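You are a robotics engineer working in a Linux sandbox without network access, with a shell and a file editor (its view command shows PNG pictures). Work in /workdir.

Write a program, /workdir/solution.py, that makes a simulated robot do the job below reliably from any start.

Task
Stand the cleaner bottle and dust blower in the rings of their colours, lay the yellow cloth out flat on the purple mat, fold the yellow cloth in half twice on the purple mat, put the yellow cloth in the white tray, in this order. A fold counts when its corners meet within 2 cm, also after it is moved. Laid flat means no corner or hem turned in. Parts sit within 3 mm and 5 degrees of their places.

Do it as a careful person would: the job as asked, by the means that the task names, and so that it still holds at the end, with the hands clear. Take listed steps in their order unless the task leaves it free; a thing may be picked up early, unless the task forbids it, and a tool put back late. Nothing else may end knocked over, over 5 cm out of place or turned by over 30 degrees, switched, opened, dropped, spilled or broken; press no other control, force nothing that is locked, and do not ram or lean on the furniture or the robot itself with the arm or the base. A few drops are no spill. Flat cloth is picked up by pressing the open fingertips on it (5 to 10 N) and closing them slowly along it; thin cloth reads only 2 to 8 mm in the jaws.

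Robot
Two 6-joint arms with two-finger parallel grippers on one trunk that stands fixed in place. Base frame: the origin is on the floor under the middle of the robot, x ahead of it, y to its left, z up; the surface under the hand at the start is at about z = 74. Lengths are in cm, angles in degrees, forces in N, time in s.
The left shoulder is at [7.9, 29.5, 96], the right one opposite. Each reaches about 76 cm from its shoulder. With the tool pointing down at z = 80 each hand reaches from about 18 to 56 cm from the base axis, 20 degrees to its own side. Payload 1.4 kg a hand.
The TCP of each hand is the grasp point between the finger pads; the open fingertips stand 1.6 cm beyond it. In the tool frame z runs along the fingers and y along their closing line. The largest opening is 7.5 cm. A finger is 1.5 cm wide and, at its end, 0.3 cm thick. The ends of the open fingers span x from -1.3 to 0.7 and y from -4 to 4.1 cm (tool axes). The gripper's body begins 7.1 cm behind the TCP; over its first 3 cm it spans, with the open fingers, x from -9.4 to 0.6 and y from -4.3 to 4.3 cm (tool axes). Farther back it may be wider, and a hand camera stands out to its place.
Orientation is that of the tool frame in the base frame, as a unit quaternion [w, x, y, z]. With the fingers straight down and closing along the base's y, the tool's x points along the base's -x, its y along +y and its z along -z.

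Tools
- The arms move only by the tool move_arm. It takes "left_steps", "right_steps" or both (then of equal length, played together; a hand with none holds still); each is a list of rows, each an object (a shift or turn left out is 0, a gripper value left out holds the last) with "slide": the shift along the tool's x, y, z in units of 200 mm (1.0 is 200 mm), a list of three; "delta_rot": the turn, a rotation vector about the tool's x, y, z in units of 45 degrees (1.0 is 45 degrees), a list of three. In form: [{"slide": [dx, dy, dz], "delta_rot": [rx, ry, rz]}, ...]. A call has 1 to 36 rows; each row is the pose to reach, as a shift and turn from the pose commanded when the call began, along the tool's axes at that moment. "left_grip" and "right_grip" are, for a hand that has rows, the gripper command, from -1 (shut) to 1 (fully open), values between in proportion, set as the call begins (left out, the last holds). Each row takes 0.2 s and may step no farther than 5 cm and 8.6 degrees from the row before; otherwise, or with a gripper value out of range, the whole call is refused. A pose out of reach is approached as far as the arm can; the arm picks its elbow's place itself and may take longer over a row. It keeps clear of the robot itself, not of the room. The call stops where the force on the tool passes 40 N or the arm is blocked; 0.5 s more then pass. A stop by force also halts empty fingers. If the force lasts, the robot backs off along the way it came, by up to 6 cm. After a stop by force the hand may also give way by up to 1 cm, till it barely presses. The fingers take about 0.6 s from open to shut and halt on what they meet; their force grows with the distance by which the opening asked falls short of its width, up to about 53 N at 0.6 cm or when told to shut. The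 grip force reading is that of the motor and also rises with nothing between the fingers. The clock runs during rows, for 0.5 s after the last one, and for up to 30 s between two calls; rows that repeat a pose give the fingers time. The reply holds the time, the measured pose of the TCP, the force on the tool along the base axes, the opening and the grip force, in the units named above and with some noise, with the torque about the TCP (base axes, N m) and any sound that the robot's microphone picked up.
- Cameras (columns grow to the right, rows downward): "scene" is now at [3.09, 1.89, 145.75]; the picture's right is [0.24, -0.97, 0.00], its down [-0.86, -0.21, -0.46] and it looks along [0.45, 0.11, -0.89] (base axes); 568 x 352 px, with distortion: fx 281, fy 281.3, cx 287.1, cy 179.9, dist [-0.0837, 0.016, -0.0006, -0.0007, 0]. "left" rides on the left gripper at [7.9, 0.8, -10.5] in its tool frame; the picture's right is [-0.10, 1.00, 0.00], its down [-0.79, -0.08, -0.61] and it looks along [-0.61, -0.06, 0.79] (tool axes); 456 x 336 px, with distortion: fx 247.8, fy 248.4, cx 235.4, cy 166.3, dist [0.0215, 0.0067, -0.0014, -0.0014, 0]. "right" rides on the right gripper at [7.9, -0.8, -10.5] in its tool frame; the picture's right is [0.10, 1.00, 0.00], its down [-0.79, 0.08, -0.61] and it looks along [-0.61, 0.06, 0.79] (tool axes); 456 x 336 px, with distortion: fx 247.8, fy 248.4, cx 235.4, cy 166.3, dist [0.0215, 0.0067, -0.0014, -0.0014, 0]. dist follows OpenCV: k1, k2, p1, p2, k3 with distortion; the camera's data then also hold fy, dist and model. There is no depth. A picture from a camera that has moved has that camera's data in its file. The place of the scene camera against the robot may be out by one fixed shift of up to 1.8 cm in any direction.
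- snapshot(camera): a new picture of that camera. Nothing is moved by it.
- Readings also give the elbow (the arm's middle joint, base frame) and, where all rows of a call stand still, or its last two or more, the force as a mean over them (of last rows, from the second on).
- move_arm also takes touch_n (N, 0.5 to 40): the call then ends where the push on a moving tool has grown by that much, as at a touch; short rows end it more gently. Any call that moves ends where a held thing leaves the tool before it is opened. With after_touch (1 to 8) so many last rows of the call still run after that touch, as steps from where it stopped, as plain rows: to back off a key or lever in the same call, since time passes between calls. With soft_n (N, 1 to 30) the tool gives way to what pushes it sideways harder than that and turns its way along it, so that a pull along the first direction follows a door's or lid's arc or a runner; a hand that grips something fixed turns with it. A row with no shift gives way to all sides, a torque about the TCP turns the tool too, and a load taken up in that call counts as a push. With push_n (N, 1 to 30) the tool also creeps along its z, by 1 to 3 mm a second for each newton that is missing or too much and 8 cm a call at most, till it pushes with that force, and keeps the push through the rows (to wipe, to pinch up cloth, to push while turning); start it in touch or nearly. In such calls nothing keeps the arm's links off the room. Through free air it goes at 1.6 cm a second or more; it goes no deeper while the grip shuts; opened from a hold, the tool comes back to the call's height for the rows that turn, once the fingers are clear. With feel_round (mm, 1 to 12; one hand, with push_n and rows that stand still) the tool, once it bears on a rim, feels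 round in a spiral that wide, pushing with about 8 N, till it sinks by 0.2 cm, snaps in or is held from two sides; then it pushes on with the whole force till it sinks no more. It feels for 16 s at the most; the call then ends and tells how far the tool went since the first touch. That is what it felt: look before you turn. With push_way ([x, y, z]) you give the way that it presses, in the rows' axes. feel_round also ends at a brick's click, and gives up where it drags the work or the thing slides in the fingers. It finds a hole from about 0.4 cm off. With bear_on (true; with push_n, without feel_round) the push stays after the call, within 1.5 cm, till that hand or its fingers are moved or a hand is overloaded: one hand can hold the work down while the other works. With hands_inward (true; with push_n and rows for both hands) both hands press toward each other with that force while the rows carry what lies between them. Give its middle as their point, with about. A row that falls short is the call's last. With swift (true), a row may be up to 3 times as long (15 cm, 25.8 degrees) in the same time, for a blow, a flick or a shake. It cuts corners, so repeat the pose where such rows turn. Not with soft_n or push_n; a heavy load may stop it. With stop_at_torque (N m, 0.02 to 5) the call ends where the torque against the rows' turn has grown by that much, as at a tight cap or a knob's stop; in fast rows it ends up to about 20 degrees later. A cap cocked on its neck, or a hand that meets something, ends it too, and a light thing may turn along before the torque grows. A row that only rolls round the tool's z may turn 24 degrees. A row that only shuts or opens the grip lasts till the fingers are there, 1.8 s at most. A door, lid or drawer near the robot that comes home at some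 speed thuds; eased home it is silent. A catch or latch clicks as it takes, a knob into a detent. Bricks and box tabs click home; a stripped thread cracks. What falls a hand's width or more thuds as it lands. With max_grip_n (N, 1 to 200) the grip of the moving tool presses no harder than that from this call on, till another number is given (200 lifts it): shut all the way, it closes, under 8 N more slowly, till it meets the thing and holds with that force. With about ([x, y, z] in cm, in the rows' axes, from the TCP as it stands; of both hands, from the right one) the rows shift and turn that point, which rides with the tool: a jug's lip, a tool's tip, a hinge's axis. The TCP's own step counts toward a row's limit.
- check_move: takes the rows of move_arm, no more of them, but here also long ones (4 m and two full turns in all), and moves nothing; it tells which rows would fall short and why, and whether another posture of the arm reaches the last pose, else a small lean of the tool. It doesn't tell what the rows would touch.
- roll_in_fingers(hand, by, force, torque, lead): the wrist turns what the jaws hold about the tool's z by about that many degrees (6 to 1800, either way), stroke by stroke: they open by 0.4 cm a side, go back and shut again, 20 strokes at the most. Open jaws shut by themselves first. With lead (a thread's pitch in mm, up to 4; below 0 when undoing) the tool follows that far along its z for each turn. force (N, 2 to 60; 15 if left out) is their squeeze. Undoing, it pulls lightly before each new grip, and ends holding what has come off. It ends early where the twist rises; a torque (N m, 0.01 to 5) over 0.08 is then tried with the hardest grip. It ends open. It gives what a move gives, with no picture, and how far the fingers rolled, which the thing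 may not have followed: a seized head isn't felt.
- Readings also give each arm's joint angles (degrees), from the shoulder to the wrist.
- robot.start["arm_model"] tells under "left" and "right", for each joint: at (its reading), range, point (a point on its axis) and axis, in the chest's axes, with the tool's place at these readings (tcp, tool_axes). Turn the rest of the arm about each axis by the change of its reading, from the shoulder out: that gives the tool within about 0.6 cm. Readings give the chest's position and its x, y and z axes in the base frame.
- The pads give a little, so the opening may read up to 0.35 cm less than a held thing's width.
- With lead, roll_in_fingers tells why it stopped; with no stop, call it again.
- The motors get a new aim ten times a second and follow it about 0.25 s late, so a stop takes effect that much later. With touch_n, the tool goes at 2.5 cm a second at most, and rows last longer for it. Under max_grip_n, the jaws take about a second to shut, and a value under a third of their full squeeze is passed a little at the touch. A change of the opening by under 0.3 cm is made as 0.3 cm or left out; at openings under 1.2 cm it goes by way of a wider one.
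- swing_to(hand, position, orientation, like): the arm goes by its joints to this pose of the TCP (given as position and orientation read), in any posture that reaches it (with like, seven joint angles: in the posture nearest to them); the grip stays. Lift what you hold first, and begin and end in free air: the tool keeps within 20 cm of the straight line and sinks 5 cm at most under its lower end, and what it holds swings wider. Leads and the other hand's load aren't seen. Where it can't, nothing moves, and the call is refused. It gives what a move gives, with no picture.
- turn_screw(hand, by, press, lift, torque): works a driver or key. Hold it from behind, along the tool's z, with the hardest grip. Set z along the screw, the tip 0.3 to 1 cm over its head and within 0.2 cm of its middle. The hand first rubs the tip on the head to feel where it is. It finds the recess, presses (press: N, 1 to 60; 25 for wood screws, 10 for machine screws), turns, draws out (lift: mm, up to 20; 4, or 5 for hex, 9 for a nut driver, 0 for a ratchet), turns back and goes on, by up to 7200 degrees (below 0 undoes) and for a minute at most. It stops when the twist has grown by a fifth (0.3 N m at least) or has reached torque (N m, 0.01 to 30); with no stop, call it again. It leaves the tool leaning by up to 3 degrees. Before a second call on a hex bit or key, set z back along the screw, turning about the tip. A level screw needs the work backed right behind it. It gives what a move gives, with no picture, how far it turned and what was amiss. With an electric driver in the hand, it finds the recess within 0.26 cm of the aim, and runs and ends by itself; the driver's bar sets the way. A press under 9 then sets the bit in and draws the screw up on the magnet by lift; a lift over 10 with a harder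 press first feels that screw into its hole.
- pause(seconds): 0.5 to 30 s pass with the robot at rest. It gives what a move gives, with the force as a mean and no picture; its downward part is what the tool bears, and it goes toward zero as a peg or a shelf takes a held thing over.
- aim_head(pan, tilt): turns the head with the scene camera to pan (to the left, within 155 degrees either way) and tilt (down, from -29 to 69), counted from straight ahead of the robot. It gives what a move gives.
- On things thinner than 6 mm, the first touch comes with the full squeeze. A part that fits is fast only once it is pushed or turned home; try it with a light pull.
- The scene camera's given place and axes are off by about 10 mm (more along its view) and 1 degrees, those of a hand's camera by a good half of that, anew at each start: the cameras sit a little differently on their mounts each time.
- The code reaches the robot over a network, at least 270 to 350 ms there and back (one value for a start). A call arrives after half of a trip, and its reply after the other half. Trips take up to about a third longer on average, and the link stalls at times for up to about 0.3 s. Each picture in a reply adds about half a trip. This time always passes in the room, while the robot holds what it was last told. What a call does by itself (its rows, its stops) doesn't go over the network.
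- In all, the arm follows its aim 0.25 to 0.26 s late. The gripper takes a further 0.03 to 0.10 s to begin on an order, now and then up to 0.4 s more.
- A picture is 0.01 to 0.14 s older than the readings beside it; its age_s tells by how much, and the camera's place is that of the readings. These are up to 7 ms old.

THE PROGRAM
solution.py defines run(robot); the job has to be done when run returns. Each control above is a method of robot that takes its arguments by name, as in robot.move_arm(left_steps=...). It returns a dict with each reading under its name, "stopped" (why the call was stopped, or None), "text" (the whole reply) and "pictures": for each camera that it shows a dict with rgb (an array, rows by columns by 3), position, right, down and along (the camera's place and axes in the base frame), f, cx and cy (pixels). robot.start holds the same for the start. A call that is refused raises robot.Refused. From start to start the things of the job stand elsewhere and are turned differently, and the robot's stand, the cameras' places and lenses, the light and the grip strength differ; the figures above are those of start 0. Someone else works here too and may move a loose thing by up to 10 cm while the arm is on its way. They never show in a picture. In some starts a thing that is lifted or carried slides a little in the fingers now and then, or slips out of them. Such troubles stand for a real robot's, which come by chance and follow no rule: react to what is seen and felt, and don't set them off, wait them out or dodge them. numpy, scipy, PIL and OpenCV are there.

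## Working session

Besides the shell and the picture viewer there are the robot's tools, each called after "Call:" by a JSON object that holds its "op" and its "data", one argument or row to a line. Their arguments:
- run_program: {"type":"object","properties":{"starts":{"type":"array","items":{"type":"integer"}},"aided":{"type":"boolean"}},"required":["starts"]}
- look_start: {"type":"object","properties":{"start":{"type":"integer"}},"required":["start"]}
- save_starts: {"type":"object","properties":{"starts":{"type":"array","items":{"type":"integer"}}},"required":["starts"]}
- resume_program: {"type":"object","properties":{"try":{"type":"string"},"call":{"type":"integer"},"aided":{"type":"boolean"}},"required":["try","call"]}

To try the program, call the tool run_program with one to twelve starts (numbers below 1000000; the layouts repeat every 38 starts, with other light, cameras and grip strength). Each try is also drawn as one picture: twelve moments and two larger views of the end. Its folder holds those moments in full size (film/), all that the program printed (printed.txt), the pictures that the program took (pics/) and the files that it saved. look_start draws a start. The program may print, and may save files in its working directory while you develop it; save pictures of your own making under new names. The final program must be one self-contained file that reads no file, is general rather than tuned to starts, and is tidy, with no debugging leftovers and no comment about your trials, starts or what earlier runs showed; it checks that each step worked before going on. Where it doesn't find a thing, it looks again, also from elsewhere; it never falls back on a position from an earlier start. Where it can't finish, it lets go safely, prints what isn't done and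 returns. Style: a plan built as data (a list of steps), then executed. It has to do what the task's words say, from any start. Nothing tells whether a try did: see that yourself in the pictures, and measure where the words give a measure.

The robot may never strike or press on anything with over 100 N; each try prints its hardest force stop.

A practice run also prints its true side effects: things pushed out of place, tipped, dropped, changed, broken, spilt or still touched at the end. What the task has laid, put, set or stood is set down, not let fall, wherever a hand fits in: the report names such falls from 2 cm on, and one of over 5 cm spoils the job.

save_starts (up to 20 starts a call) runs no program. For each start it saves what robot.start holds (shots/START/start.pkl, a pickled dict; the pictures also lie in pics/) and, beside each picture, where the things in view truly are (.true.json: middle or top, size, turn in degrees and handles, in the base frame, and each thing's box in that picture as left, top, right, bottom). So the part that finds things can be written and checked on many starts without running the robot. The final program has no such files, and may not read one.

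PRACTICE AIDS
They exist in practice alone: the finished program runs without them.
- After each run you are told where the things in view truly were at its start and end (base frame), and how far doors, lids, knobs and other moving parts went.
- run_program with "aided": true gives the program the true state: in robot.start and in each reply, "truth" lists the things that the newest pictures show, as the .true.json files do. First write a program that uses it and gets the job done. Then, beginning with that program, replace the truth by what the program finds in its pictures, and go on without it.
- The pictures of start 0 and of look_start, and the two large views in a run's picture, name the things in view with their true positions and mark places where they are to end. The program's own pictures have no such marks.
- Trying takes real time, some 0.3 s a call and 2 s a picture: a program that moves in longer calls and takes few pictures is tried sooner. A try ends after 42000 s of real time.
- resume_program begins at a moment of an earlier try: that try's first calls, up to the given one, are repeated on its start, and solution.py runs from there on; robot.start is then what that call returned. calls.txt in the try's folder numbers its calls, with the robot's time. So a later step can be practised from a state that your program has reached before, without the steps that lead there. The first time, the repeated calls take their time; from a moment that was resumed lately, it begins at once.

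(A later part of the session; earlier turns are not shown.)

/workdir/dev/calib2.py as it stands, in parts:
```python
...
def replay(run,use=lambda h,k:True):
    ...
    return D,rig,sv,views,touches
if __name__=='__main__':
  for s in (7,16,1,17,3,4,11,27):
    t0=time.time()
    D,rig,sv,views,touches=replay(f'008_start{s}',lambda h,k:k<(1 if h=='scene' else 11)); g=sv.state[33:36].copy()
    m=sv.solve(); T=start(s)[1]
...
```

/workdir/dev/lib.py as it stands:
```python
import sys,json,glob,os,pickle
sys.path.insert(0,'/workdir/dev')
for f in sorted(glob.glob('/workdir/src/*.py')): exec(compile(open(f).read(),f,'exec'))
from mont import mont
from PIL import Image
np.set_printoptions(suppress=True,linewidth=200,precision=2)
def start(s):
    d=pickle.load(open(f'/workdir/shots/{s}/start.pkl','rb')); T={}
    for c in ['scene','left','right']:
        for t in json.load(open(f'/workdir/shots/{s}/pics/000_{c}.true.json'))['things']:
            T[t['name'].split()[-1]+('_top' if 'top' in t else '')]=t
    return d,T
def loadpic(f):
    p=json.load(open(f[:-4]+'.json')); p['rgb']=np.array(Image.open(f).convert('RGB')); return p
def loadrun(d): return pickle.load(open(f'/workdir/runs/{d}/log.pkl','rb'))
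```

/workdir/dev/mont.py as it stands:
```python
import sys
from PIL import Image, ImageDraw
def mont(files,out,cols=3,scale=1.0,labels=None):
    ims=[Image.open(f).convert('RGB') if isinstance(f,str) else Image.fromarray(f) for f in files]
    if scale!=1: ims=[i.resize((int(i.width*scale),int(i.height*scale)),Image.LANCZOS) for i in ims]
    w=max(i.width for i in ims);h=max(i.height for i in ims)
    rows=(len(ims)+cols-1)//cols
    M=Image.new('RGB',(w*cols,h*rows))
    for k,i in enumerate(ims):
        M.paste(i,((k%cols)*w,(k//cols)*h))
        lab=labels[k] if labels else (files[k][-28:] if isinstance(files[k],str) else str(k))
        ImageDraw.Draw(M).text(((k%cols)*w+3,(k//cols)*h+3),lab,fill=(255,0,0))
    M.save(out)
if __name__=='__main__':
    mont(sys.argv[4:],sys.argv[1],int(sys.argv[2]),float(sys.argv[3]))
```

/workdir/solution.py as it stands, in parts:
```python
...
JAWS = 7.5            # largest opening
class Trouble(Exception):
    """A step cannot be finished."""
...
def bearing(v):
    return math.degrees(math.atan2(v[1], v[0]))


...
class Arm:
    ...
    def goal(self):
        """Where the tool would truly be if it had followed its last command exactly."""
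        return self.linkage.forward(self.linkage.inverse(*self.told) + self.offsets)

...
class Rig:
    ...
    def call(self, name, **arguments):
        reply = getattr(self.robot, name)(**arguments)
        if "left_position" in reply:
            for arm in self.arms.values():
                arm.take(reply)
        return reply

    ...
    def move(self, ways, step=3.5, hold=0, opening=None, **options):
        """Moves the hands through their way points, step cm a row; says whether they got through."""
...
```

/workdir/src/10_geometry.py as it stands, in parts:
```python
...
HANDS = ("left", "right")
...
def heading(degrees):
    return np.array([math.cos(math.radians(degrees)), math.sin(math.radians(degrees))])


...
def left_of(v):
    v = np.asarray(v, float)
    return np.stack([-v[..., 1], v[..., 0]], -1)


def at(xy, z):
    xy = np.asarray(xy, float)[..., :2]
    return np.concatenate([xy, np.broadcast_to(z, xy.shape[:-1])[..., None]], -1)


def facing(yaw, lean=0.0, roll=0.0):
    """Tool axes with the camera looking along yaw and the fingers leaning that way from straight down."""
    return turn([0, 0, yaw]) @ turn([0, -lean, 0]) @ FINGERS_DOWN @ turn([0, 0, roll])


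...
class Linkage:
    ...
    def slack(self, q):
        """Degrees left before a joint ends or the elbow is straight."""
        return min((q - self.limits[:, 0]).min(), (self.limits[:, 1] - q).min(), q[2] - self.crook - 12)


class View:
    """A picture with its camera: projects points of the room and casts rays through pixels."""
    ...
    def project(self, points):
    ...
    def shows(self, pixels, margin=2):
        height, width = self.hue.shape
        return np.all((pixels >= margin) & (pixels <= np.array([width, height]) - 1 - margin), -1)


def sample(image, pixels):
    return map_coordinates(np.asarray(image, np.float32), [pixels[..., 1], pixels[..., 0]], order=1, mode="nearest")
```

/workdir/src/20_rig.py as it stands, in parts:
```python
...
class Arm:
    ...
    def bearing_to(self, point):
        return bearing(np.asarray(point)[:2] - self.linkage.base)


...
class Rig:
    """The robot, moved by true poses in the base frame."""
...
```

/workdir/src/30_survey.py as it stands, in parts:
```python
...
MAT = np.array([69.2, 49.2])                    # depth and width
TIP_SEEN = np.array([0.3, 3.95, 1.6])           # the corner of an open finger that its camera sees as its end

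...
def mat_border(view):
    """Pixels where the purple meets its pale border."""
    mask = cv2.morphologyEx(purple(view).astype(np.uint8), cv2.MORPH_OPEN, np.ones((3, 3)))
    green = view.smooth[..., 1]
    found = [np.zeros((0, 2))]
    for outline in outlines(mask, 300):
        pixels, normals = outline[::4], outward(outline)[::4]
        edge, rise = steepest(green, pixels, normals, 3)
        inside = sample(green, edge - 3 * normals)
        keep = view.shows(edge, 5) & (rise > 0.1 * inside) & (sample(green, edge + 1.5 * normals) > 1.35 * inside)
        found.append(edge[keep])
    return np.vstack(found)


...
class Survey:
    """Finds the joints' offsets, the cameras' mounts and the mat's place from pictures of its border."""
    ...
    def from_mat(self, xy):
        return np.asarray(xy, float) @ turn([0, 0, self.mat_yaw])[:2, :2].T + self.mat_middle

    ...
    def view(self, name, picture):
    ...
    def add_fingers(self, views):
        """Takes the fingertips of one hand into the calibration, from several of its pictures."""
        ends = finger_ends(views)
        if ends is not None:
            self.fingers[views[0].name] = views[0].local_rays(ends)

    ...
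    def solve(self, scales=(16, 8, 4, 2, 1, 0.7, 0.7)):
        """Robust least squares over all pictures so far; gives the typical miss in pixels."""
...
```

View /workdir/view/a.png

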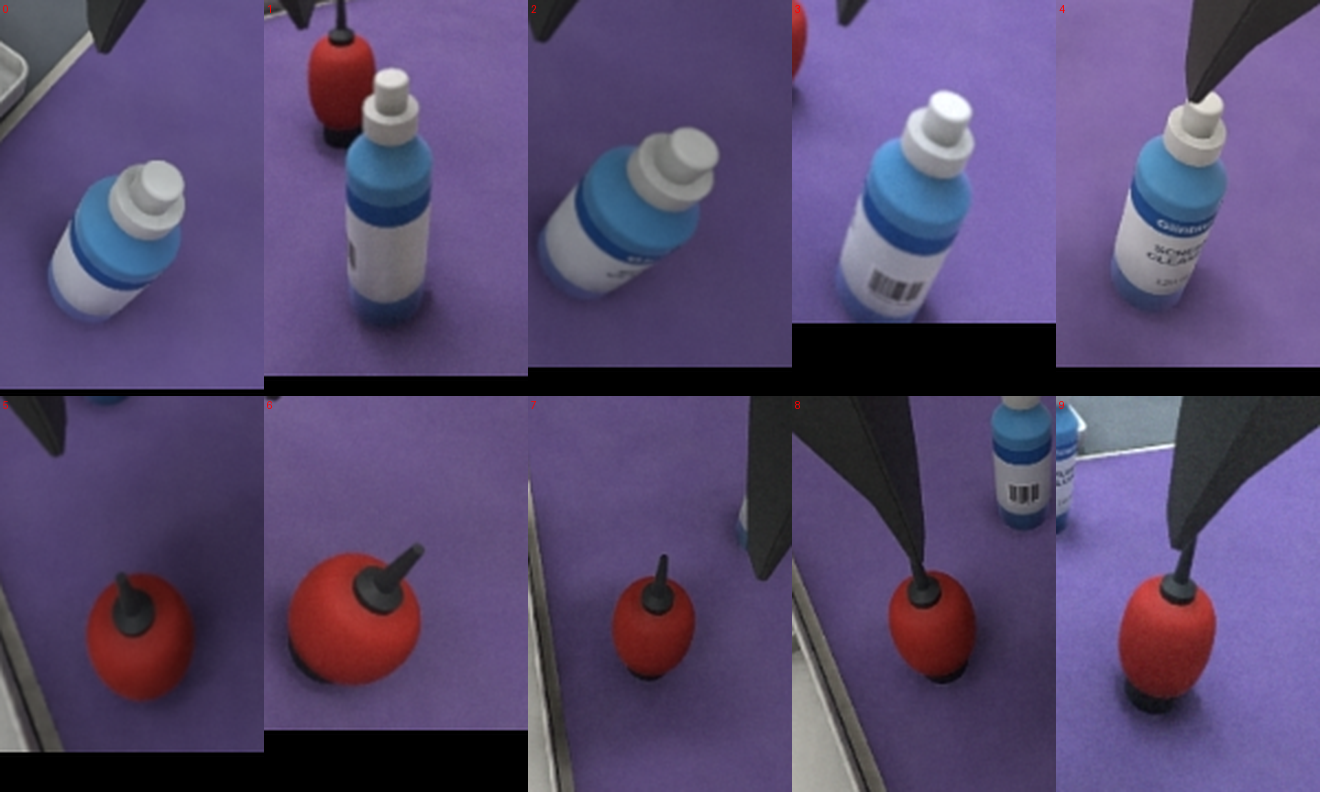

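```bash
cd /workdir && python - <<'EOF'
import re
p='src/30_survey.py'; s=open(p).read()
s=s.replace("np.array([0.3, 3.95, 1.6])   ","np.array([0.62, 3.95, 1.32])")
old=s[s.index("        inside = sample(green, edge - 3 * normals)"):s.index("        found.append(edge[keep])")]
new='''        inside, outside = sample(green, edge - 3 * normals), sample(green, edge + 1.5 * normals)
        keep = view.shows(edge, 5) & (rise > 0.07 * inside) & (outside > 1.2 * inside)
        keep &= sample(view.saturation, edge + 1.5 * normals) < 0.3
'''
s=s.replace(old,new); open(p,'w').write(s)
EOF
cat > dev/t.py <<'EOF'
exec(open('dev/calib2.py').read().split("if __name__")[0])
ims=[]
for s in (7,17):
    D,rig,sv,views,touches=replay(f'008_start{s}'); sv.solve()
    for v in [views[2]]+[v for v in views if v.name=='left'][1:4]+[v for v in views if v.name=='right'][1:3]:
        im=v.rgb.copy()
        for u in mat_border(v): cv2.circle(im,(int(round(u[0])),int(round(u[1]))),1,(0,255,0),-1)
        ims.append(im[:336,:456] if v.name!='scene' else im[:336,56:512])
mont([np.ascontiguousarray(i) for i in ims],'view/a.png',4,.75)
class F: pass
for s in range(38):
    d,T=start(s); f=F(); f.start=d; rig=Rig(f)
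    yaw=T['tray']['yaw']+90; c=np.array(T['tray']['centre'])[:2]; fw=heading(yaw)
    out=[]
    for k,side,z in (('bottle',5,82.5),('blower',-5,80.5)):
        p=at(T[k]['centre'],z); ring=at(c+12.7*fw+side*left_of(fw),z+3.5)
        r=''
        for h in HANDS:
            a=rig.arms[h]
            ok=[l for l in (0,10,20,30,45,60,75) if all(a.slack((q+[0,0,dz],facing(a.bearing_to(q),l)))>2 for q in (p,ring) for dz in (0,4))]
            r+=f' {h[0]}:{ok[0] if ok else "-"}'
        out.append(r)
    print(s,out,end=' | ' if s%3<2 else '\n')
EOF
python dev/t.py; python dev/calib2.py | grep -v '^  ' | cut -c1-220
```

```text
0 [' l:20 r:-', ' l:30 r:-'] | 1 [' l:10 r:-', ' l:0 r:75'] | 2 [' l:10 r:-', ' l:0 r:-']
3 [' l:10 r:-', ' l:0 r:-'] | 4 [' l:20 r:-', ' l:10 r:-'] | 5 [' l:30 r:-', ' l:20 r:-']
6 [' l:10 r:-', ' l:0 r:75'] | 7 [' l:10 r:-', ' l:0 r:-'] | 8 [' l:20 r:-', ' l:10 r:-']
9 [' l:10 r:-', ' l:0 r:-'] | 10 [' l:10 r:-', ' l:0 r:-'] | 11 [' l:30 r:-', ' l:20 r:-']
12 [' l:30 r:-', ' l:10 r:-'] | 13 [' l:20 r:-', ' l:10 r:-'] | 14 [' l:- r:75', ' l:- r:45']
15 [' l:10 r:-', ' l:0 r:-'] | 16 [' l:10 r:-', ' l:0 r:-'] | 17 [' l:30 r:-', ' l:10 r:-']
18 [' l:20 r:-', ' l:10 r:-'] | 19 [' l:10 r:-', ' l:0 r:-'] | 20 [' l:20 r:-', ' l:10 r:-']
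21 [' l:30 r:-', ' l:20 r:-'] | 22 [' l:20 r:-', ' l:10 r:-'] | 23 [' l:20 r:-', ' l:0 r:-']
24 [' l:10 r:-', ' l:0 r:-'] | 25 [' l:20 r:-', ' l:10 r:-'] | 26 [' l:10 r:-', ' l:0 r:-']
27 [' l:10 r:-', ' l:45 r:75'] | 28 [' l:20 r:-', ' l:20 r:75'] | 29 [' l:0 r:-', ' l:0 r:75']
30 [' l:30 r:-', ' l:10 r:-'] | 31 [' l:0 r:-', ' l:30 r:75'] | 32 [' l:10 r:-', ' l:0 r:-']
33 [' l:20 r:-', ' l:30 r:-'] | 34 [' l:10 r:-', ' l:30 r:-'] | 35 [' l:20 r:-', ' l:10 r:-']
36 [' l:10 r:-', ' l:10 r:-'] | 37 [' l:20 r:-', ' l:10 r:-'] | == 7 miss 0.37 mat [51.17  4.58 -0.17] [48.59  3.86  0.22 74.11] [49.6, 3.6, 74.0] t 0.5 scene [ 0.17  0.19  0.16 -0.54  0.14 -0.74 -0.19 -0.28 -0.25]
left [-0.64  0.37  0.2   1.72 -0.65 -2.65  0.17 -0.02  0.86 -0.07 -0.14  0.3 ] [ 0.27 -0.01 -0.21  0.08] touch [-0.06 -0.26 -0.13]
right [ 0.7   0.21  0.04  0.06  0.88 -1.51  0.77  0.08 -1.19 -0.14  0.56 -0.28] [ 0.01  0.14 -0.05 -0.05] touch [-0.11 -0.1   0.09]
== 16 miss 0.43 mat [52.74  3.87  1.2 ] [49.23  3.63 -0.2  74.07] [49.6, 3.6, 74.0] t 0.5 scene [-0.16  0.24  0.41 -0.71  0.17  1.34 -0.2   0.24 -0.44]
left [ 0.69  0.42 -0.08  0.25  2.06 -1.71  0.78 -0.46  0.25 -0.6  -0.14 -0.18] [ 0.    0.08  0.14 -0.2 ] touch [-0.2   0.48 -0.23]
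right [ 0.28  0.06  0.2  -0.39  1.83  4.03  0.57  0.87 -0.64 -0.29 -0.18 -0.38] [-0.02  0.42  0.01 -0.25] touch [-0.1   0.01  0.02]
== 1 miss 0.52 mat [48.65 -1.57  0.1 ] [49.52 -1.21  0.41 74.02] [49.6, -1.4, 74.0] t 0.4 scene [-0.05 -0.09 -0.39  0.15 -0.12 -0.15 -0.01  0.09  0.3 ]
left [-0.86  0.25  0.4   0.72 -0.43  2.18  0.58 -0.24 -2.33 -0.15 -0.02 -0.44] [-0.22 -0.02  0.24  0.03] touch [ 0.18  0.19 -0.02]
right [ 0.41  0.49 -0.57 -1.01 -0.12 -2.77 -0.43 -0.76 -0.56  0.09  0.02  0.18] [ 0.03 -0.27 -0.05  0.2 ] touch [ 0.04  0.11 -0.08]
== 17 miss 0.32 mat [55.5   3.53 -0.09] [53.81  3.04 -0.76 74.05] [54.6, 3.6, 74.0] t 0.4 scene [-0.04  0.22  0.25 -0.48  0.28  0.96 -0.21  0.05 -0.32]
left [ 1.18  0.24 -0.02 -0.08  1.26 -2.12 -0.29 -0.83 -0.29 -0.38 -0.2   0.28] [-0.04 -0.03  0.03 -0.04] touch [0.18 0.03 0.03]
right [-0.33  0.24  0.36  2.14  1.62  0.24 -0.39  0.05 -0.5  -0.49 -0.2  -0.1 ] [ 0.04  0.03 -0.1  -0.07] touch [-0.14 -0.16 -0.11]
== 3 miss 0.35 mat [49.    4.27  0.16] [49.62  3.45 -0.09 74.06] [49.6, 3.6, 74.0] t 0.4 scene [ 0.14 -0.02  0.15  0.22  0.34  0.03  0.1  -0.21 -0.07]
left [-0.34  0.2  -0.19  0.27 -0.84  1.97 -0.12  0.02 -0.38 -0.69 -0.36 -0.35] [-0.1  -0.13  0.06  0.09] touch [0.2  0.99 0.23]
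right [ 0.24  0.06 -0.17 -1.41  1.69  2.63 -0.02  0.01 -0.99 -0.15 -0.42 -0.13] [-0.02  0.18  0.03 -0.09] touch [-0.05  0.01  0.2 ]
== 4 miss 0.41 mat [54.32  8.72 -0.52] [52.98  7.81 -0.45 74.02] [54.6, 8.6, 74.0] t 0.4 scene [ 0.08  0.44 -1.16 -0.16  0.29 -0.16 -0.96 -0.28  0.36]
left [ 0.08  0.    0.91  1.93 -1.04  2.75  0.22 -0.35 -0.05 -0.33 -0.36 -0.37] [ 0.09 -0.25 -0.11  0.26] touch [-0.08  0.21  0.13]
right [-1.03  0.25  1.06  4.04 -0.79 -2.98  0.49 -0.34  0.45 -0.14  0.11 -0.12] [ 0.16 -0.05  0.08  0.06] touch [ 0.12 -0.02  0.13]
== 11 miss 0.32 mat [59.85  4.87 -0.87] [59.43  4.14  0.43 74.06] [59.6, 3.6, 74.0] t 0.4 scene [ 0.21  0.03 -0.54 -0.06  0.17 -1.04 -0.2  -0.34  0.3 ]
left [ 0.09  0.34 -0.06  0.09  2.32  1.83  0.25 -0.16 -1.04  0.42 -0.04 -0.36] [ 0.09 -0.   -0.07  0.07] touch [ 0.12 -0.1  -0.17]
right [ 0.76  0.2  -0.33 -0.78  0.51  0.57  0.3  -0.58 -1.09 -0.3  -0.03 -0.22] [ 0.04  0.09 -0.08 -0.08] touch [ 0.25  0.25 -0.07]
== 27 miss 0.46 mat [55.6  -6.53 -0.26] [53.13 -6.3  -0.32 74.12] [54.6, -6.4, 74.0] t 0.4 scene [-0.04  0.37 -0.27 -0.56  0.04  0.06 -0.59  0.13 -0.13]
left [-0.04  0.34  0.69  2.94  1.    0.78  0.29 -0.17 -1.27 -0.34  0.06 -0.06] [-0.22 -0.06  0.21 -0.01] touch [-0.09 -0.21 -0.03]
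right [-0.93  0.23  0.82  2.23 -2.42 -0.93  0.    0.37 -0.42 -0.21 -0.35 -0.45] [ 0.12  0.12 -0.13  0.03] touch [ 0.18 -0.16  0.18]
```

View /workdir/view/a.png

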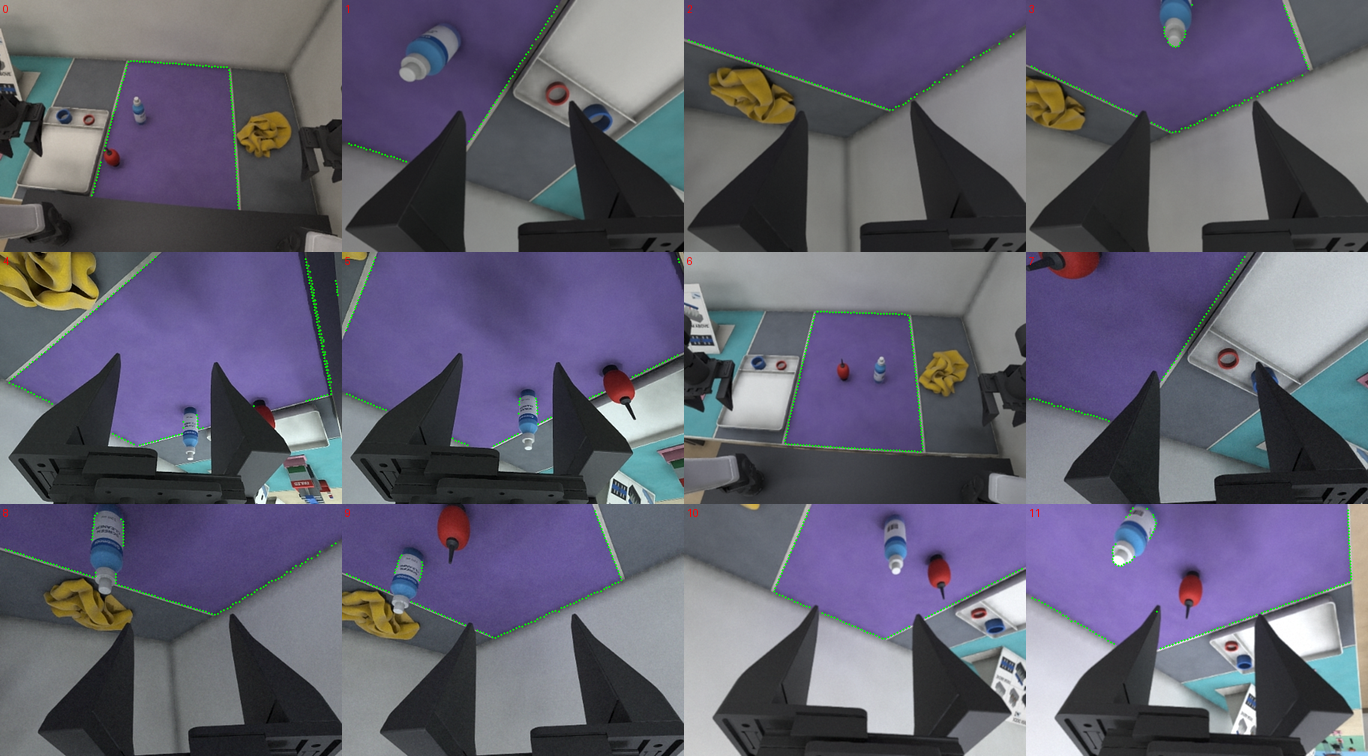

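```bash
cd /workdir && cat > src/60_job.py <<'EOF'


# ---------------------------------------------------------------- the job

# Poses for the survey: distance from the arm's base, bearing from the mat's middle, height, turn, lean.
LOOKS = [(30, 0, 27, 0, 15), (33, -16, 22, 60, 10), (40, 0, 29, 35, 35), (41, 8, 21, 75, 5), (50, 0, 22, 0, 30),
         (41, -8, 21, -75, 5), (40, 0, 29, -35, 35), (33, 16, 22, -60, 10), (26, 0, 21, 0, -8)]


class Worker:
    """Moves and looks that every step of the job needs."""

    def __init__(self, robot):
        self.rig = Rig(robot)
        self.arms = self.rig.arms
        self.survey = Survey(self.rig)

    @property
    def table(self):
        return self.survey.table

    def parked(self, hand):
        way = self.survey.mat_yaw + (26 if hand == "left" else -12)
        return at(self.arms[hand].linkage.base + 17 * heading(way), self.table + 26), facing(way)

    def park(self, *hands):
        self.rig.move({hand: self.parked(hand) for hand in hands or HANDS}, opening=JAWS)

    def find_mat(self):
        view = self.survey.view("scene", self.rig.robot.start["pictures"]["scene"])
        for pan in (None, 0, -40, 40):
            if pan is not None:
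                self.rig.call("aim_head", pan=pan, tilt=58)
                view = self.survey.look("scene")
            if self.survey.find_mat(view):
                return
        raise Trouble("the purple mat is not in sight")

    def calibrate(self):
        survey = self.survey
        self.find_mat()
        self.park()
        self.rig.call("aim_head", pan=bearing(survey.from_mat([0, 3])), tilt=60)
        view = survey.look("scene")
        survey.find_mat(view)
        survey.add(view)
        for hand, arm in self.arms.items():
            views = []
            for reach, swing, height, twist, lean in LOOKS:
                way = arm.bearing_to(survey.mat_middle) + swing
                pose = at(arm.linkage.base + reach * heading(way), self.table + height), facing(way + twist, lean)
                if arm.slack(pose) > 2:
                    self.rig.move({hand: pose}, hold=1)
                    views.append(survey.look(hand))
                    survey.add(views[-1])
            survey.add_fingers(views)
            self.park(hand)
        if survey.solve() > 1.5:
            raise Trouble("the cameras do not agree on the mat's place")
EOF
cat > dev/hooks.py <<'EOF'


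import pickle, time
LOG = []
OUT = open('dbg.txt', 'w')
np.set_printoptions(suppress=True, linewidth=220, precision=2)
def dbg(*a): print('[%d]' % len(LOG), *a, file=OUT, flush=True)
_call = Rig.call
def _logged(self, name, **kw):
    t0 = time.time()
    r = _call(self, name, **kw)
    LOG.append((name, {k: (v if not k.endswith('_steps') else len(v)) for k, v in kw.items()}, {k: v for k, v in r.items() if k != 'text'}, time.time() - t0))
    if r.get('stopped'): dbg('   STOPPED', r['stopped'][:150])
    return r
Rig.call = _logged
def truth(robot, key, top=False):
    for r in [l[2] for l in LOG[::-1]] + [robot.start]:
        for t in r.get('truth', []):
            if key in t['name'] and ('top' in t) == top: return t
def dump(robot, extra=None):
    pickle.dump(dict(start=robot.start, log=LOG, extra=extra), open('log.pkl', 'wb'))
EOF
cat > dev/e5.py <<'EOF'
def run(robot):
    w = Worker(robot); rig = w.rig; sv = w.survey; a = w.arms['left']; tags = []
    def look(tag, cam='left'):
        v = sv.look(cam); tags.append((tag, len(LOG) - 1, v.position, v.axes, a.pose, w.arms['right'].pose)); return v
    try:
        w.calibrate()
        tm = np.array(truth(robot, 'mat', True)['top'])
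        dbg('mat', sv.state[33:37], tm, sv.state[:24])
        T = lambda p: sv.from_mat(np.array(p)[:2] - tm[:2])
        for key, side, gz, rh in (('bottle', 5, 8.6, 3.56), ('blower', -5, 6.3, 1.84)):
            look('scene', 'scene')
            c = T(truth(robot, key)['centre']); ring = T(np.array(truth(robot, 'tray')['centre']) + [12.7, side, 0])
            y = a.bearing_to(c); d = at(heading(y), 0); lean = 25
            R = facing(y, lean); p = at(c, w.table + gz)
            rig.move({'left': (p - 10 * d + [0, 0, 20 - gz], R)}, hold=1); look(key + ' far')
            rig.move({'left': (p - 9 * d + [0, 0, 1], facing(y, 50))}, hold=1); look(key + ' side')
            rig.move({'left': (p - 6 * d + [0, 0, 2], R)}, hold=1); look(key + ' near')
            c = T(truth(robot, key)['centre']); p = at(c, w.table + gz)
            rig.move({'left': (p, R)}, step=1.5, hold=1); look(key + ' at')
            rig.move({'left': (p, R)}, opening=0, max_grip_n=20); dbg('gap', a.gap, LOG[-1][2]['left_finger_force'], LOG[-1][2]['t']); look(key + ' shut')
            dbg(truth(robot, key))
            rig.move({'left': (p + [0, 0, 7], R)}, step=2, hold=1); look(key + ' up')
            R2 = facing(a.bearing_to(ring), lean)
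            for h in (3.5, 2, .8):
                rig.move({'left': (at(ring, w.table + gz + rh + h), R2)}, step=2, hold=1); look(key + ' over %g' % h)
                dbg(h, a.pose[0] - a.goal[0], truth(robot, key), truth(robot, 'tray')['centre'])
            rig.move({'left': (at(ring, w.table + gz - .6), R2)}, step=.4, touch_n=5); look(key + ' in')
            dbg(a.pose[0] - at(ring, w.table + gz), a.force, truth(robot, key))
            rig.move({'left': a.goal}, opening=6.5); look(key + ' open')
            rig.move({'left': (a.goal[0] - 5 * R2[:, 2] + [0, 0, 7], R2)}, step=2); look(key + ' off')
            dbg(truth(robot, key))
            w.park('left')
        p = at(sv.from_mat([-10, -3]), 92)
        rig.move({'right': (p, facing(0, 0)), 'left': (p + [0, 17, 0], facing(-90, 50))}); look('grip side'); look('grip', 'scene')
        rig.move({'right': (p, facing(-90, 0))}); look('grip back')
        rig.move({'right': (p, facing(90, 0))}); look('grip front')
    finally:
        dump(robot, tags)
EOF
cat src/*.py dev/hooks.py dev/e5.py > solution.py
```

```text
(no output)
```

Call:
{"op": "run_program", "data": {
  "starts": [7,16,3,4],
  "aided": true
}}

```text
start 7: the program ran to its end; ended at 154 s after 100 calls; force stops 0; side effects: none; picture: runs/009_start7/film.png
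truly, at the start (base frame, cm): blue screen cleaner bottle middle [50.0, 16.2, 81.2], turned -26.0 degrees; red dust blower middle [31.4, 22.7, 80.4], turned 3.0 degrees; yellow cloth middle [47.6, -32.1, 75.9], its own corners [[46.0, -26.2, 74.1], [38.4, -33.7, 74.1], [53.2, -36.9, 74.1], [50.0, -25.2, 74.6]], 25% lying open; purple mat top [49.6, 3.6, 74.0], turned -90.0 degrees; white tray top [31.8, 41.9, 74.4], turned -90.0 degrees; white tray middle [35.6, 41.9, 75.8], turned -90.0 degrees; red-taped hard disk middle [32.6, 69.8, 79.6], turned -90.0 degrees; disk holder middle [32.6, 69.8, 75.6], turned -90.0 degrees; hard disk middle [32.6, 83.2, 80.4], turned -90.0 degrees
truly, at the end (base frame, cm): blue screen cleaner bottle middle [48.0, 46.7, 81.6], turned 13.0 degrees; red dust blower middle [31.4, 22.7, 80.4], turned 3.0 degrees; yellow cloth middle [47.6, -32.1, 75.9], its own corners [[46.0, -26.2, 74.1], [38.4, -33.7, 74.1], [53.2, -36.9, 74.1], [50.0, -25.2, 74.6]], 25% lying open; purple mat top [49.6, 3.6, 74.0], turned -90.0 degrees; white tray top [31.8, 41.9, 74.4], turned -90.0 degrees; white tray middle [35.6, 41.9, 75.8], turned -90.0 degrees

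start 16: the program crashed; ended at 153 s after 99 calls; force stops 0; side effects: none; picture: runs/009_start16/film.png
truly, at the start (base frame, cm): blue screen cleaner bottle middle [39.9, -1.8, 81.2], turned -45.0 degrees; red dust blower middle [50.0, 15.9, 80.4], turned 114.0 degrees; yellow cloth middle [48.2, -30.5, 75.7], its own corners [[42.0, -26.9, 74.1], [42.2, -38.4, 74.1], [56.0, -29.6, 74.1], [46.7, -22.1, 74.4]], 28% lying open; purple mat top [49.6, 3.6, 74.0], turned -90.0 degrees; white tray top [31.8, 41.9, 74.4], turned -90.0 degrees; white tray middle [35.6, 41.9, 75.8], turned -90.0 degrees; red-taped hard disk middle [32.6, 69.8, 79.6], turned -90.0 degrees; disk holder middle [32.6, 69.8, 75.6], turned -90.0 degrees
truly, at the end (base frame, cm): blue screen cleaner bottle middle [48.1, 46.9, 81.6], turned 26.0 degrees; red dust blower middle [48.0, 36.7, 80.8], turned 141.0 degrees; yellow cloth middle [48.2, -30.5, 75.7], its own corners [[42.0, -26.9, 74.1], [42.2, -38.4, 74.1], [56.0, -29.6, 74.1], [46.7, -22.1, 74.4]], 28% lying open; purple mat top [49.6, 3.6, 74.0], turned -90.0 degrees; white tray top [31.8, 41.9, 74.4], turned -90.0 degrees; white tray middle [35.6, 41.9, 75.8], turned -90.0 degrees
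Traceback (most recent call last):
  File "solution.py", line 596, in run
    rig.move({'right': (p, facing(90, 0))}); look('grip front')
    ~~~~~~~~^^^^^^^^^^^^^^^^^^^^^^^^^^^^^^^
  File "solution.py", line 268, in move
    reply = self.call("move_arm", **arguments)
  File "solution.py", line 550, in _logged
    r = _call(self, name, **kw)
  File "solution.py", line 235, in call
    reply = getattr(self.robot, name)(**arguments)
Refused: row 20 steps farther than a row can; nothing moved

start 3: the program ran to its end; ended at 147 s after 100 calls; force stops 0; side effects: none; picture: runs/009_start3/film.png
truly, at the start (base frame, cm): blue screen cleaner bottle middle [47.9, 4.4, 81.2], turned 11.0 degrees; red dust blower middle [39.9, 13.2, 80.4], turned -119.0 degrees; yellow cloth middle [41.8, -27.1, 75.7], its own corners [[37.3, -22.7, 74.1], [34.2, -32.4, 74.1], [46.9, -29.4, 74.5], [43.5, -18.8, 74.1]], 26% lying open; purple mat top [49.6, 3.6, 74.0], turned -90.0 degrees; white tray top [31.8, 41.9, 74.4], turned -90.0 degrees; white tray middle [35.6, 41.9, 75.8], turned -90.0 degrees
truly, at the end (base frame, cm): blue screen cleaner bottle middle [48.1, 46.8, 81.6], turned 64.0 degrees; red dust blower middle [48.0, 36.9, 80.8], turned -77.0 degrees; yellow cloth middle [41.8, -27.1, 75.7], its own corners [[37.3, -22.7, 74.1], [34.2, -32.4, 74.1], [46.9, -29.4, 74.5], [43.5, -18.8, 74.1]], 26% lying open; purple mat top [49.6, 3.6, 74.0], turned -90.0 degrees; white tray top [31.8, 41.9, 74.4], turned -90.0 degrees; white tray middle [35.6, 41.9, 75.8], turned -90.0 degrees

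start 4: the program crashed; ended at 146 s after 99 calls; force stops 0; side effects: none; picture: runs/009_start4/film.png
truly, at the start (base frame, cm): blue screen cleaner bottle middle [49.1, 24.4, 81.2], turned 36.0 degrees; red dust blower middle [50.1, 7.2, 80.4], turned 51.0 degrees; yellow cloth middle [43.5, -26.6, 75.7], its own corners [[40.3, -21.2, 74.1], [33.9, -28.8, 74.3], [50.4, -29.6, 74.1], [47.3, -19.0, 74.1]], 27% lying open; purple mat top [54.6, 8.6, 74.0], turned -90.0 degrees; white tray top [36.8, 46.9, 74.4], turned -90.0 degrees; white tray middle [40.6, 46.9, 75.8], turned -90.0 degrees; red-taped hard disk middle [37.6, 74.8, 79.6], turned -90.0 degrees; disk holder middle [37.6, 74.8, 75.6], turned -90.0 degrees
truly, at the end (base frame, cm): blue screen cleaner bottle middle [53.1, 51.8, 81.6], turned 68.0 degrees; red dust blower middle [45.2, 42.2, 77.0], turned 80.0 degrees; yellow cloth middle [43.5, -26.6, 75.7], its own corners [[40.3, -21.2, 74.1], [33.9, -28.8, 74.3], [50.4, -29.6, 74.1], [47.3, -19.0, 74.1]], 27% lying open; purple mat top [54.6, 8.6, 74.0], turned -90.0 degrees; white tray top [36.8, 46.9, 74.4], turned -90.0 degrees; white tray middle [40.6, 46.9, 75.8], turned -90.0 degrees
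Traceback (most recent call last):
  File "solution.py", line 596, in run
    rig.move({'right': (p, facing(90, 0))}); look('grip front')
    ~~~~~~~~^^^^^^^^^^^^^^^^^^^^^^^^^^^^^^^
  File "solution.py", line 268, in move
    reply = self.call("move_arm", **arguments)
  File "solution.py", line 550, in _logged
    r = _call(self, name, **kw)
  File "solution.py", line 235, in call
    reply = getattr(self.robot, name)(**arguments)
Refused: row 4 steps farther than a row can; nothing moved
```

```bash
cd /workdir && for s in 7 4 16; do echo == $s; sed -e "s/'name': '[a-z ]*', //; s/'box.*}//; s/'size': [^]]*], //; s/'foot_top_z'.*]//" runs/009_start$s/dbg.txt | cut -c1-260; done
cat > dev/t.py <<'EOF'
exec(open('dev/lib.py').read())
import sys
def pics(run):
    D=loadrun(run); out={}
    for tag,i,p,R,pl,pr in D['extra']:
        n,kw,r,dt=D['log'][i]; v=View(r['pictures'][kw['camera']]); v.position,v.axes=p,R; v.pl=pl; v.pr=pr; v.truth=r.get('truth'); out[tag if tag not in out else tag+'2']=v
    return out
if __name__=='__main__':
    V=pics('009_start4'); ks=[k for k in V if k.startswith(('bottle','blower')) and 'far' not in k and 'near' not in k]
    mont([V[k].rgb[:260,90:370][::-1,::-1].copy() for k in ks],'view/a.png',5,1,ks)
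EOF
python dev/t.py
```

```text
== 7
[41] mat [48.74  3.4   0.06 74.04] [49.6  3.6 74. ] [-0.34  0.8   0.17  1.16 -0.72 -2.66  0.27 -0.07  0.87 -0.25 -0.11  0.2   0.49  0.36 -0.11  0.44  0.99 -1.41  0.78  0.04 -1.15 -0.42  0.42 -0.3 ]
[51] gap 3.92 18.1 83.3
[52] {'centre': [49.9, 15.9, 81.3], 'yaw': -26.0, 'tilt': 2, }
[56] 3.5 [-0.11 -0.1  -0.07] {'centre': [47.9, 46.3, 88.3], 'yaw': 14.0, 'tilt': 1, 
[58] 2 [-0.19 -0.1  -0.02] {'centre': [47.8, 46.3, 86.9], 'yaw': 14.0, 'tilt': 2, 
[60] 0.8 [-0.21 -0.15 -0.07] {'centre': [47.8, 46.3, 85.6], 'yaw': 14.0, 'tilt': 2, 
[61]    STOPPED stopped in row 13 (left hand): the force on the tool changed by as much as was asked; the commanded pose now lies on the row's line, as far along as t
[62] [-0.05  0.16  0.3 ] [-1.7 -1.3  0.4] {'centre': [48.1, 46.6, 81.6], 'yaw': 13.0, 'tilt': 1, }
[66] {'centre': [48.0, 46.7, 81.6], 'yaw': 13.0, 'tilt': 0, }
[77] gap 5.5 0.0 116.7
[78] {'centre': [31.4, 22.7, 80.4], 'yaw': 3.0, 'tilt': 0, }
[82] 3.5 [-0.07 -0.4   0.49] {'centre': [31.4, 22.7, 80.4], 'yaw': 3.0, 'tilt': 0, 
[84] 2 [-0.01 -0.36  0.55] {'centre': [31.4, 22.7, 80.4], 'yaw': 3.0, 'tilt': 0, 
[86] 0.8 [ 0.05 -0.34  0.41] {'centre': [31.4, 22.7, 80.4], 'yaw': 3.0, 'tilt': 0, 
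[88] [ 0.27 -0.23 -0.19] [ 0.1 -0.6  0.4] {'centre': [31.4, 22.7, 80.4], 'yaw': 3.0, 'tilt': 0, }
[92] {'centre': [31.4, 22.7, 80.4], 'yaw': 3.0, 'tilt': 0, }
== 4
[41] mat [52.89  7.81 -0.79 73.93] [54.6  8.6 74. ] [ 0.12  0.24  0.91  1.83 -1.02  2.51  0.2  -0.39 -0.08 -0.45 -0.23 -0.45 -0.53  0.38  0.55  4.57 -0.36 -2.27  0.56 -0.35  0.5  -0.37  0.08 -0.16]
[51] gap 3.94 15.7 79.0
[52] {'centre': [49.1, 24.4, 81.2], 'yaw': 36.0, 'tilt': 0, }
[56] 3.5 [ 0.03 -0.07 -0.07] {'centre': [53.5, 51.9, 88.3], 'yaw': 68.0, 'tilt': 1, 
[58] 2 [-0.16 -0.12  0.04] {'centre': [53.3, 51.8, 86.9], 'yaw': 68.0, 'tilt': 1, 
[60] 0.8 [-0.23 -0.11  0.06] {'centre': [53.3, 51.8, 85.7], 'yaw': 68.0, 'tilt': 1, 
[61]    STOPPED stopped in row 13 (left hand): the force on the tool changed by as much as was asked; the commanded pose now lies on the row's line, as far along as t
[62] [-0.26 -0.15  0.37] [-1.5 -0.2  0. ] {'centre': [53.3, 51.8, 81.6], 'yaw': 68.0, 'tilt': 1, }
[66] {'centre': [53.1, 51.8, 81.6], 'yaw': 68.0, 'tilt': 0, }
[77] gap 4.11 16.9 115.7
[78] {'centre': [50.2, 7.2, 80.5], 'yaw': 50.0, 'tilt': 1, }
[82] 3.5 [-0.01 -0.04 -0.03] {'centre': [53.6, 41.9, 86.0], 'yaw': 93.0, 'tilt': 1, 
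[84] 2 [-0.24 -0.06 -0.01] {'centre': [53.4, 41.8, 84.5], 'yaw': 93.0, 'tilt': 0, 
[86] 0.8 [-0.28 -0.12  0.06] {'centre': [53.4, 41.8, 83.4], 'yaw': 93.0, 'tilt': 0, 
[87]    STOPPED stopped in row 5 (left hand): the force on the tool changed by as much as was asked; the commanded pose now lies on the row's line, as far along as th
[88] [-0.09 -0.08  1.64] [-0.6 -0.1  0.2] {'centre': [53.6, 41.9, 82.3], 'yaw': 93.0, 'tilt': 0, }
[92] {'centre': [45.2, 42.2, 77.0], 'yaw': 80.0, 'tilt': 113, }
== 16
[41] mat [49.44  3.6   0.26 74.04] [49.6  3.6 74. ] [ 0.54  0.44 -0.3   0.32  2.03 -1.66  0.65 -0.43  0.11 -0.42 -0.05 -0.14  0.51  0.47 -0.26 -0.12  2.08  3.87  0.55  0.8  -0.59 -0.58 -0.17 -0.29]
[51] gap 3.96 16.5 83.8
[52] {'centre': [39.6, -2.0, 81.3], 'yaw': -45.0, 'tilt': 2, }
[56] 3.5 [-0.26 -0.17 -0.09] {'centre': [47.5, 46.2, 88.2], 'yaw': 20.0, 'tilt': 1, 
[58] 2 [-0.46 -0.21  0.06] {'centre': [47.3, 46.1, 86.8], 'yaw': 20.0, 'tilt': 1, 
[60] 0.8 [-0.36 -0.23  0.04] {'centre': [47.4, 46.2, 85.6], 'yaw': 20.0, 'tilt': 1, 
[61]    STOPPED stopped in row 4 (left hand): the force on the tool changed by as much as was asked; the commanded pose now lies on the row's line, as far along as th
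[62] [ 0.08 -0.01  3.58] [2.4 1.5 0.7] {'centre': [47.9, 46.4, 84.8], 'yaw': 19.0, 'tilt': 3, }
[66] {'centre': [49.6, 48.3, 83.0], 'yaw': 26.0, 'tilt': 21, }
[77] gap 4.09 13.1 121.9
[78] {'centre': [49.9, 15.7, 80.5], 'yaw': 114.0, 'tilt': 3, }
[82] 3.5 [ 0.08 -0.25  0.08] {'centre': [48.3, 36.3, 85.7], 'yaw': 141.0, 'tilt': 3, 
[84] 2 [ 0.07 -0.17  0.19] {'centre': [48.4, 36.3, 84.4], 'yaw': 141.0, 'tilt': 3, 
[86] 0.8 [-0.14 -0.24  0.36] {'centre': [48.1, 36.3, 83.3], 'yaw': 141.0, 'tilt': 3, 
[87]    STOPPED stopped in row 9 (left hand): the force on the tool changed by as much as was asked; the commanded pose now lies on the row's line, as far along as th
[88] [-0.13 -0.06  0.52] [-1.8  0.2  0.8] {'centre': [48.2, 36.4, 80.9], 'yaw': 141.0, 'tilt': 2, }
[92] {'centre': [48.0, 36.7, 80.8], 'yaw': 141.0, 'tilt': 0, }
```

View /workdir/view/a.png

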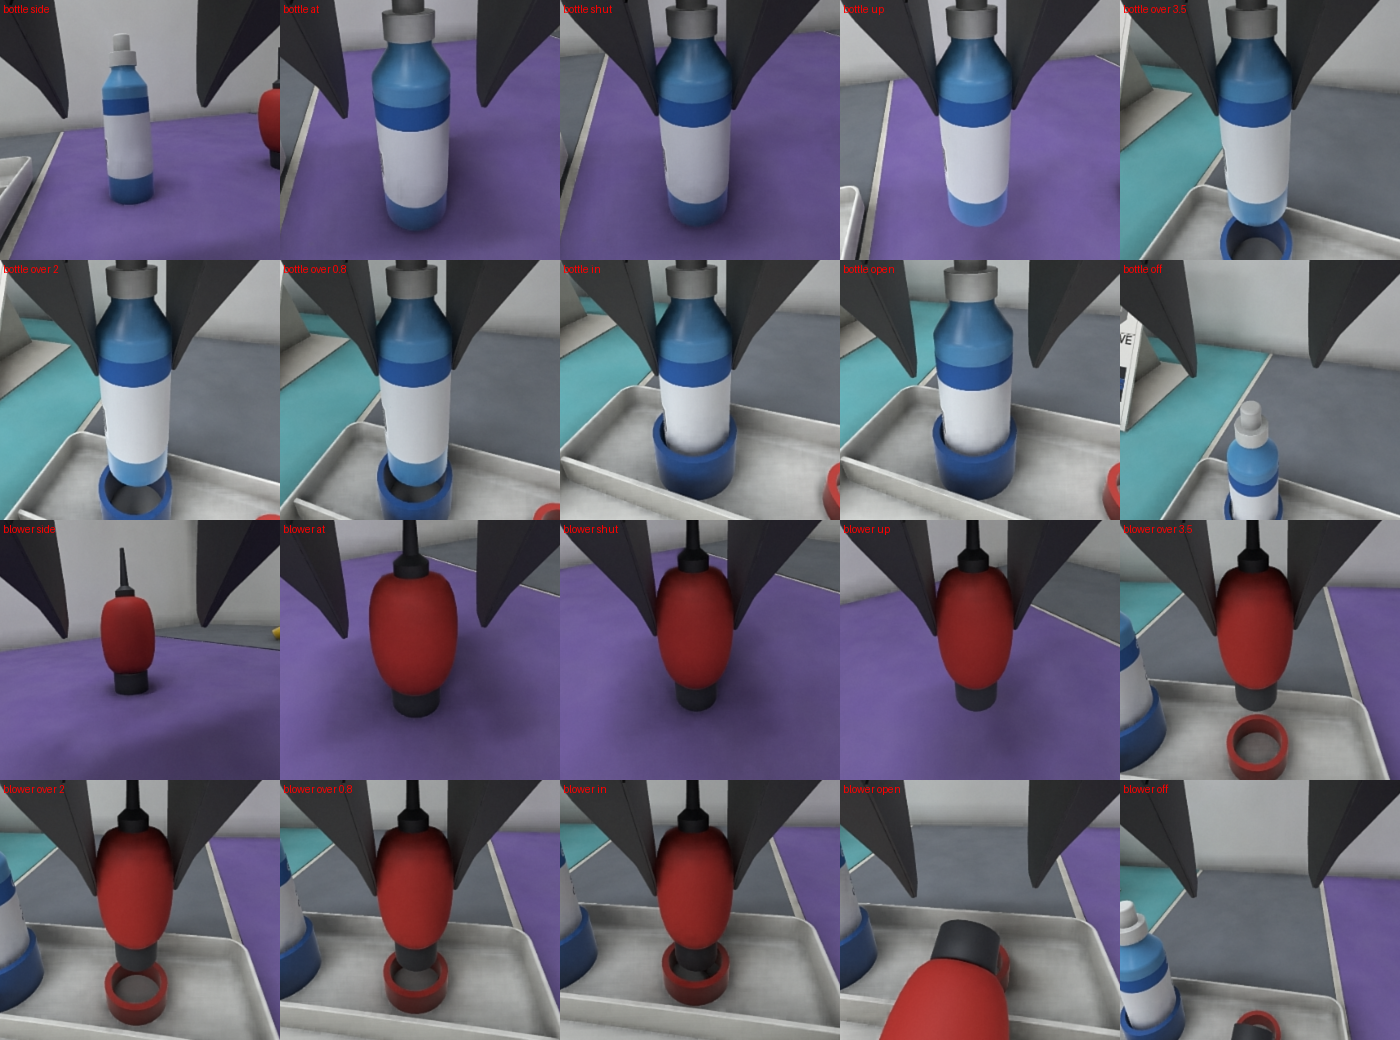

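```bash
cd /workdir && sed -n 66,80p runs/009_start7/calls.txt | cut -c1-330; cat > dev/t2.py <<'EOF'
exec(open('dev/t.py').read().split("if __name__")[0])
V=pics('009_start3'); ims=[]
for k,plane in (('grip side','xz'),('grip back','yz'),('grip front','yz')):
    v=V[k]; p,R=v.pr; im=cv2.resize(np.clip(v.rgb*1.6,0,255).astype(np.uint8),None,fx=1.4,fy=1.4)
    for a in range(-12,13,2):
        for z in range(-20,3,2):
            q=[a,0,z] if plane=='xz' else [-1,a,z]
            u=(v.project(p+R@q)+.5)*1.4-.5; cv2.circle(im,(int(u[0]),int(u[1])),2 if a%10==0 or z%10==0 else 1,(0,255,0) if a and z else (255,0,0),-1)
    ims.append(im[::-1,::-1].copy())
ims.append(V['grip'].rgb)
mont(ims,'view/a.png',2)
D=loadrun('009_start7')
for i in range(67,80):
    n,kw,r,dt=D['log'][i]
    if n!='snapshot': print(i,kw,r['left_position'],r['left_joint angles'],r['left_finger_gap'],r['stopped'])
EOF
python dev/t2.py
```

```text
66 104.0 s snapshot
67 106.7 s move_arm
68 107.1 s snapshot
69 109.5 s move_arm
70 109.9 s snapshot
71 111.2 s move_arm
72 111.6 s snapshot
73 112.8 s move_arm
74 113.3 s snapshot
75 114.6 s move_arm
76 115.1 s snapshot
77 116.7 s move_arm
78 117.1 s snapshot
79 118.5 s move_arm
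80 118.9 s snapshot
68 {'left_steps': 8} [21.58, 27.71, 95.8] [5.3, -37.4, 0.0, 134.9, 61.1, 87.3, 0.9] 7.5 None
70 {'left_steps': 6} [21.58, 27.71, 95.8] [5.2, -37.4, 0.0, 134.9, 61.1, 87.3, 0.9] 7.5 None
72 {'left_steps': 6} [21.57, 27.71, 95.79] [5.2, -37.4, 0.0, 134.9, 61.1, 87.3, 0.9] 7.5 None
74 {'left_steps': 14} [21.57, 27.71, 95.79] [5.2, -37.4, 0.0, 134.9, 61.1, 87.3, 0.9] 7.5 None
76 {'max_grip_n': 20, 'left_steps': 6, 'left_grip': -1.0} [21.68, 27.72, 95.7] [5.9, -37.4, 0.0, 135.1, 60.7, 87.9, 1.2] 5.5 None
78 {'left_steps': 8} [21.69, 27.73, 95.71] [5.8, -37.5, 0.0, 135.1, 60.7, 87.9, 1.2] 1.9 None
```

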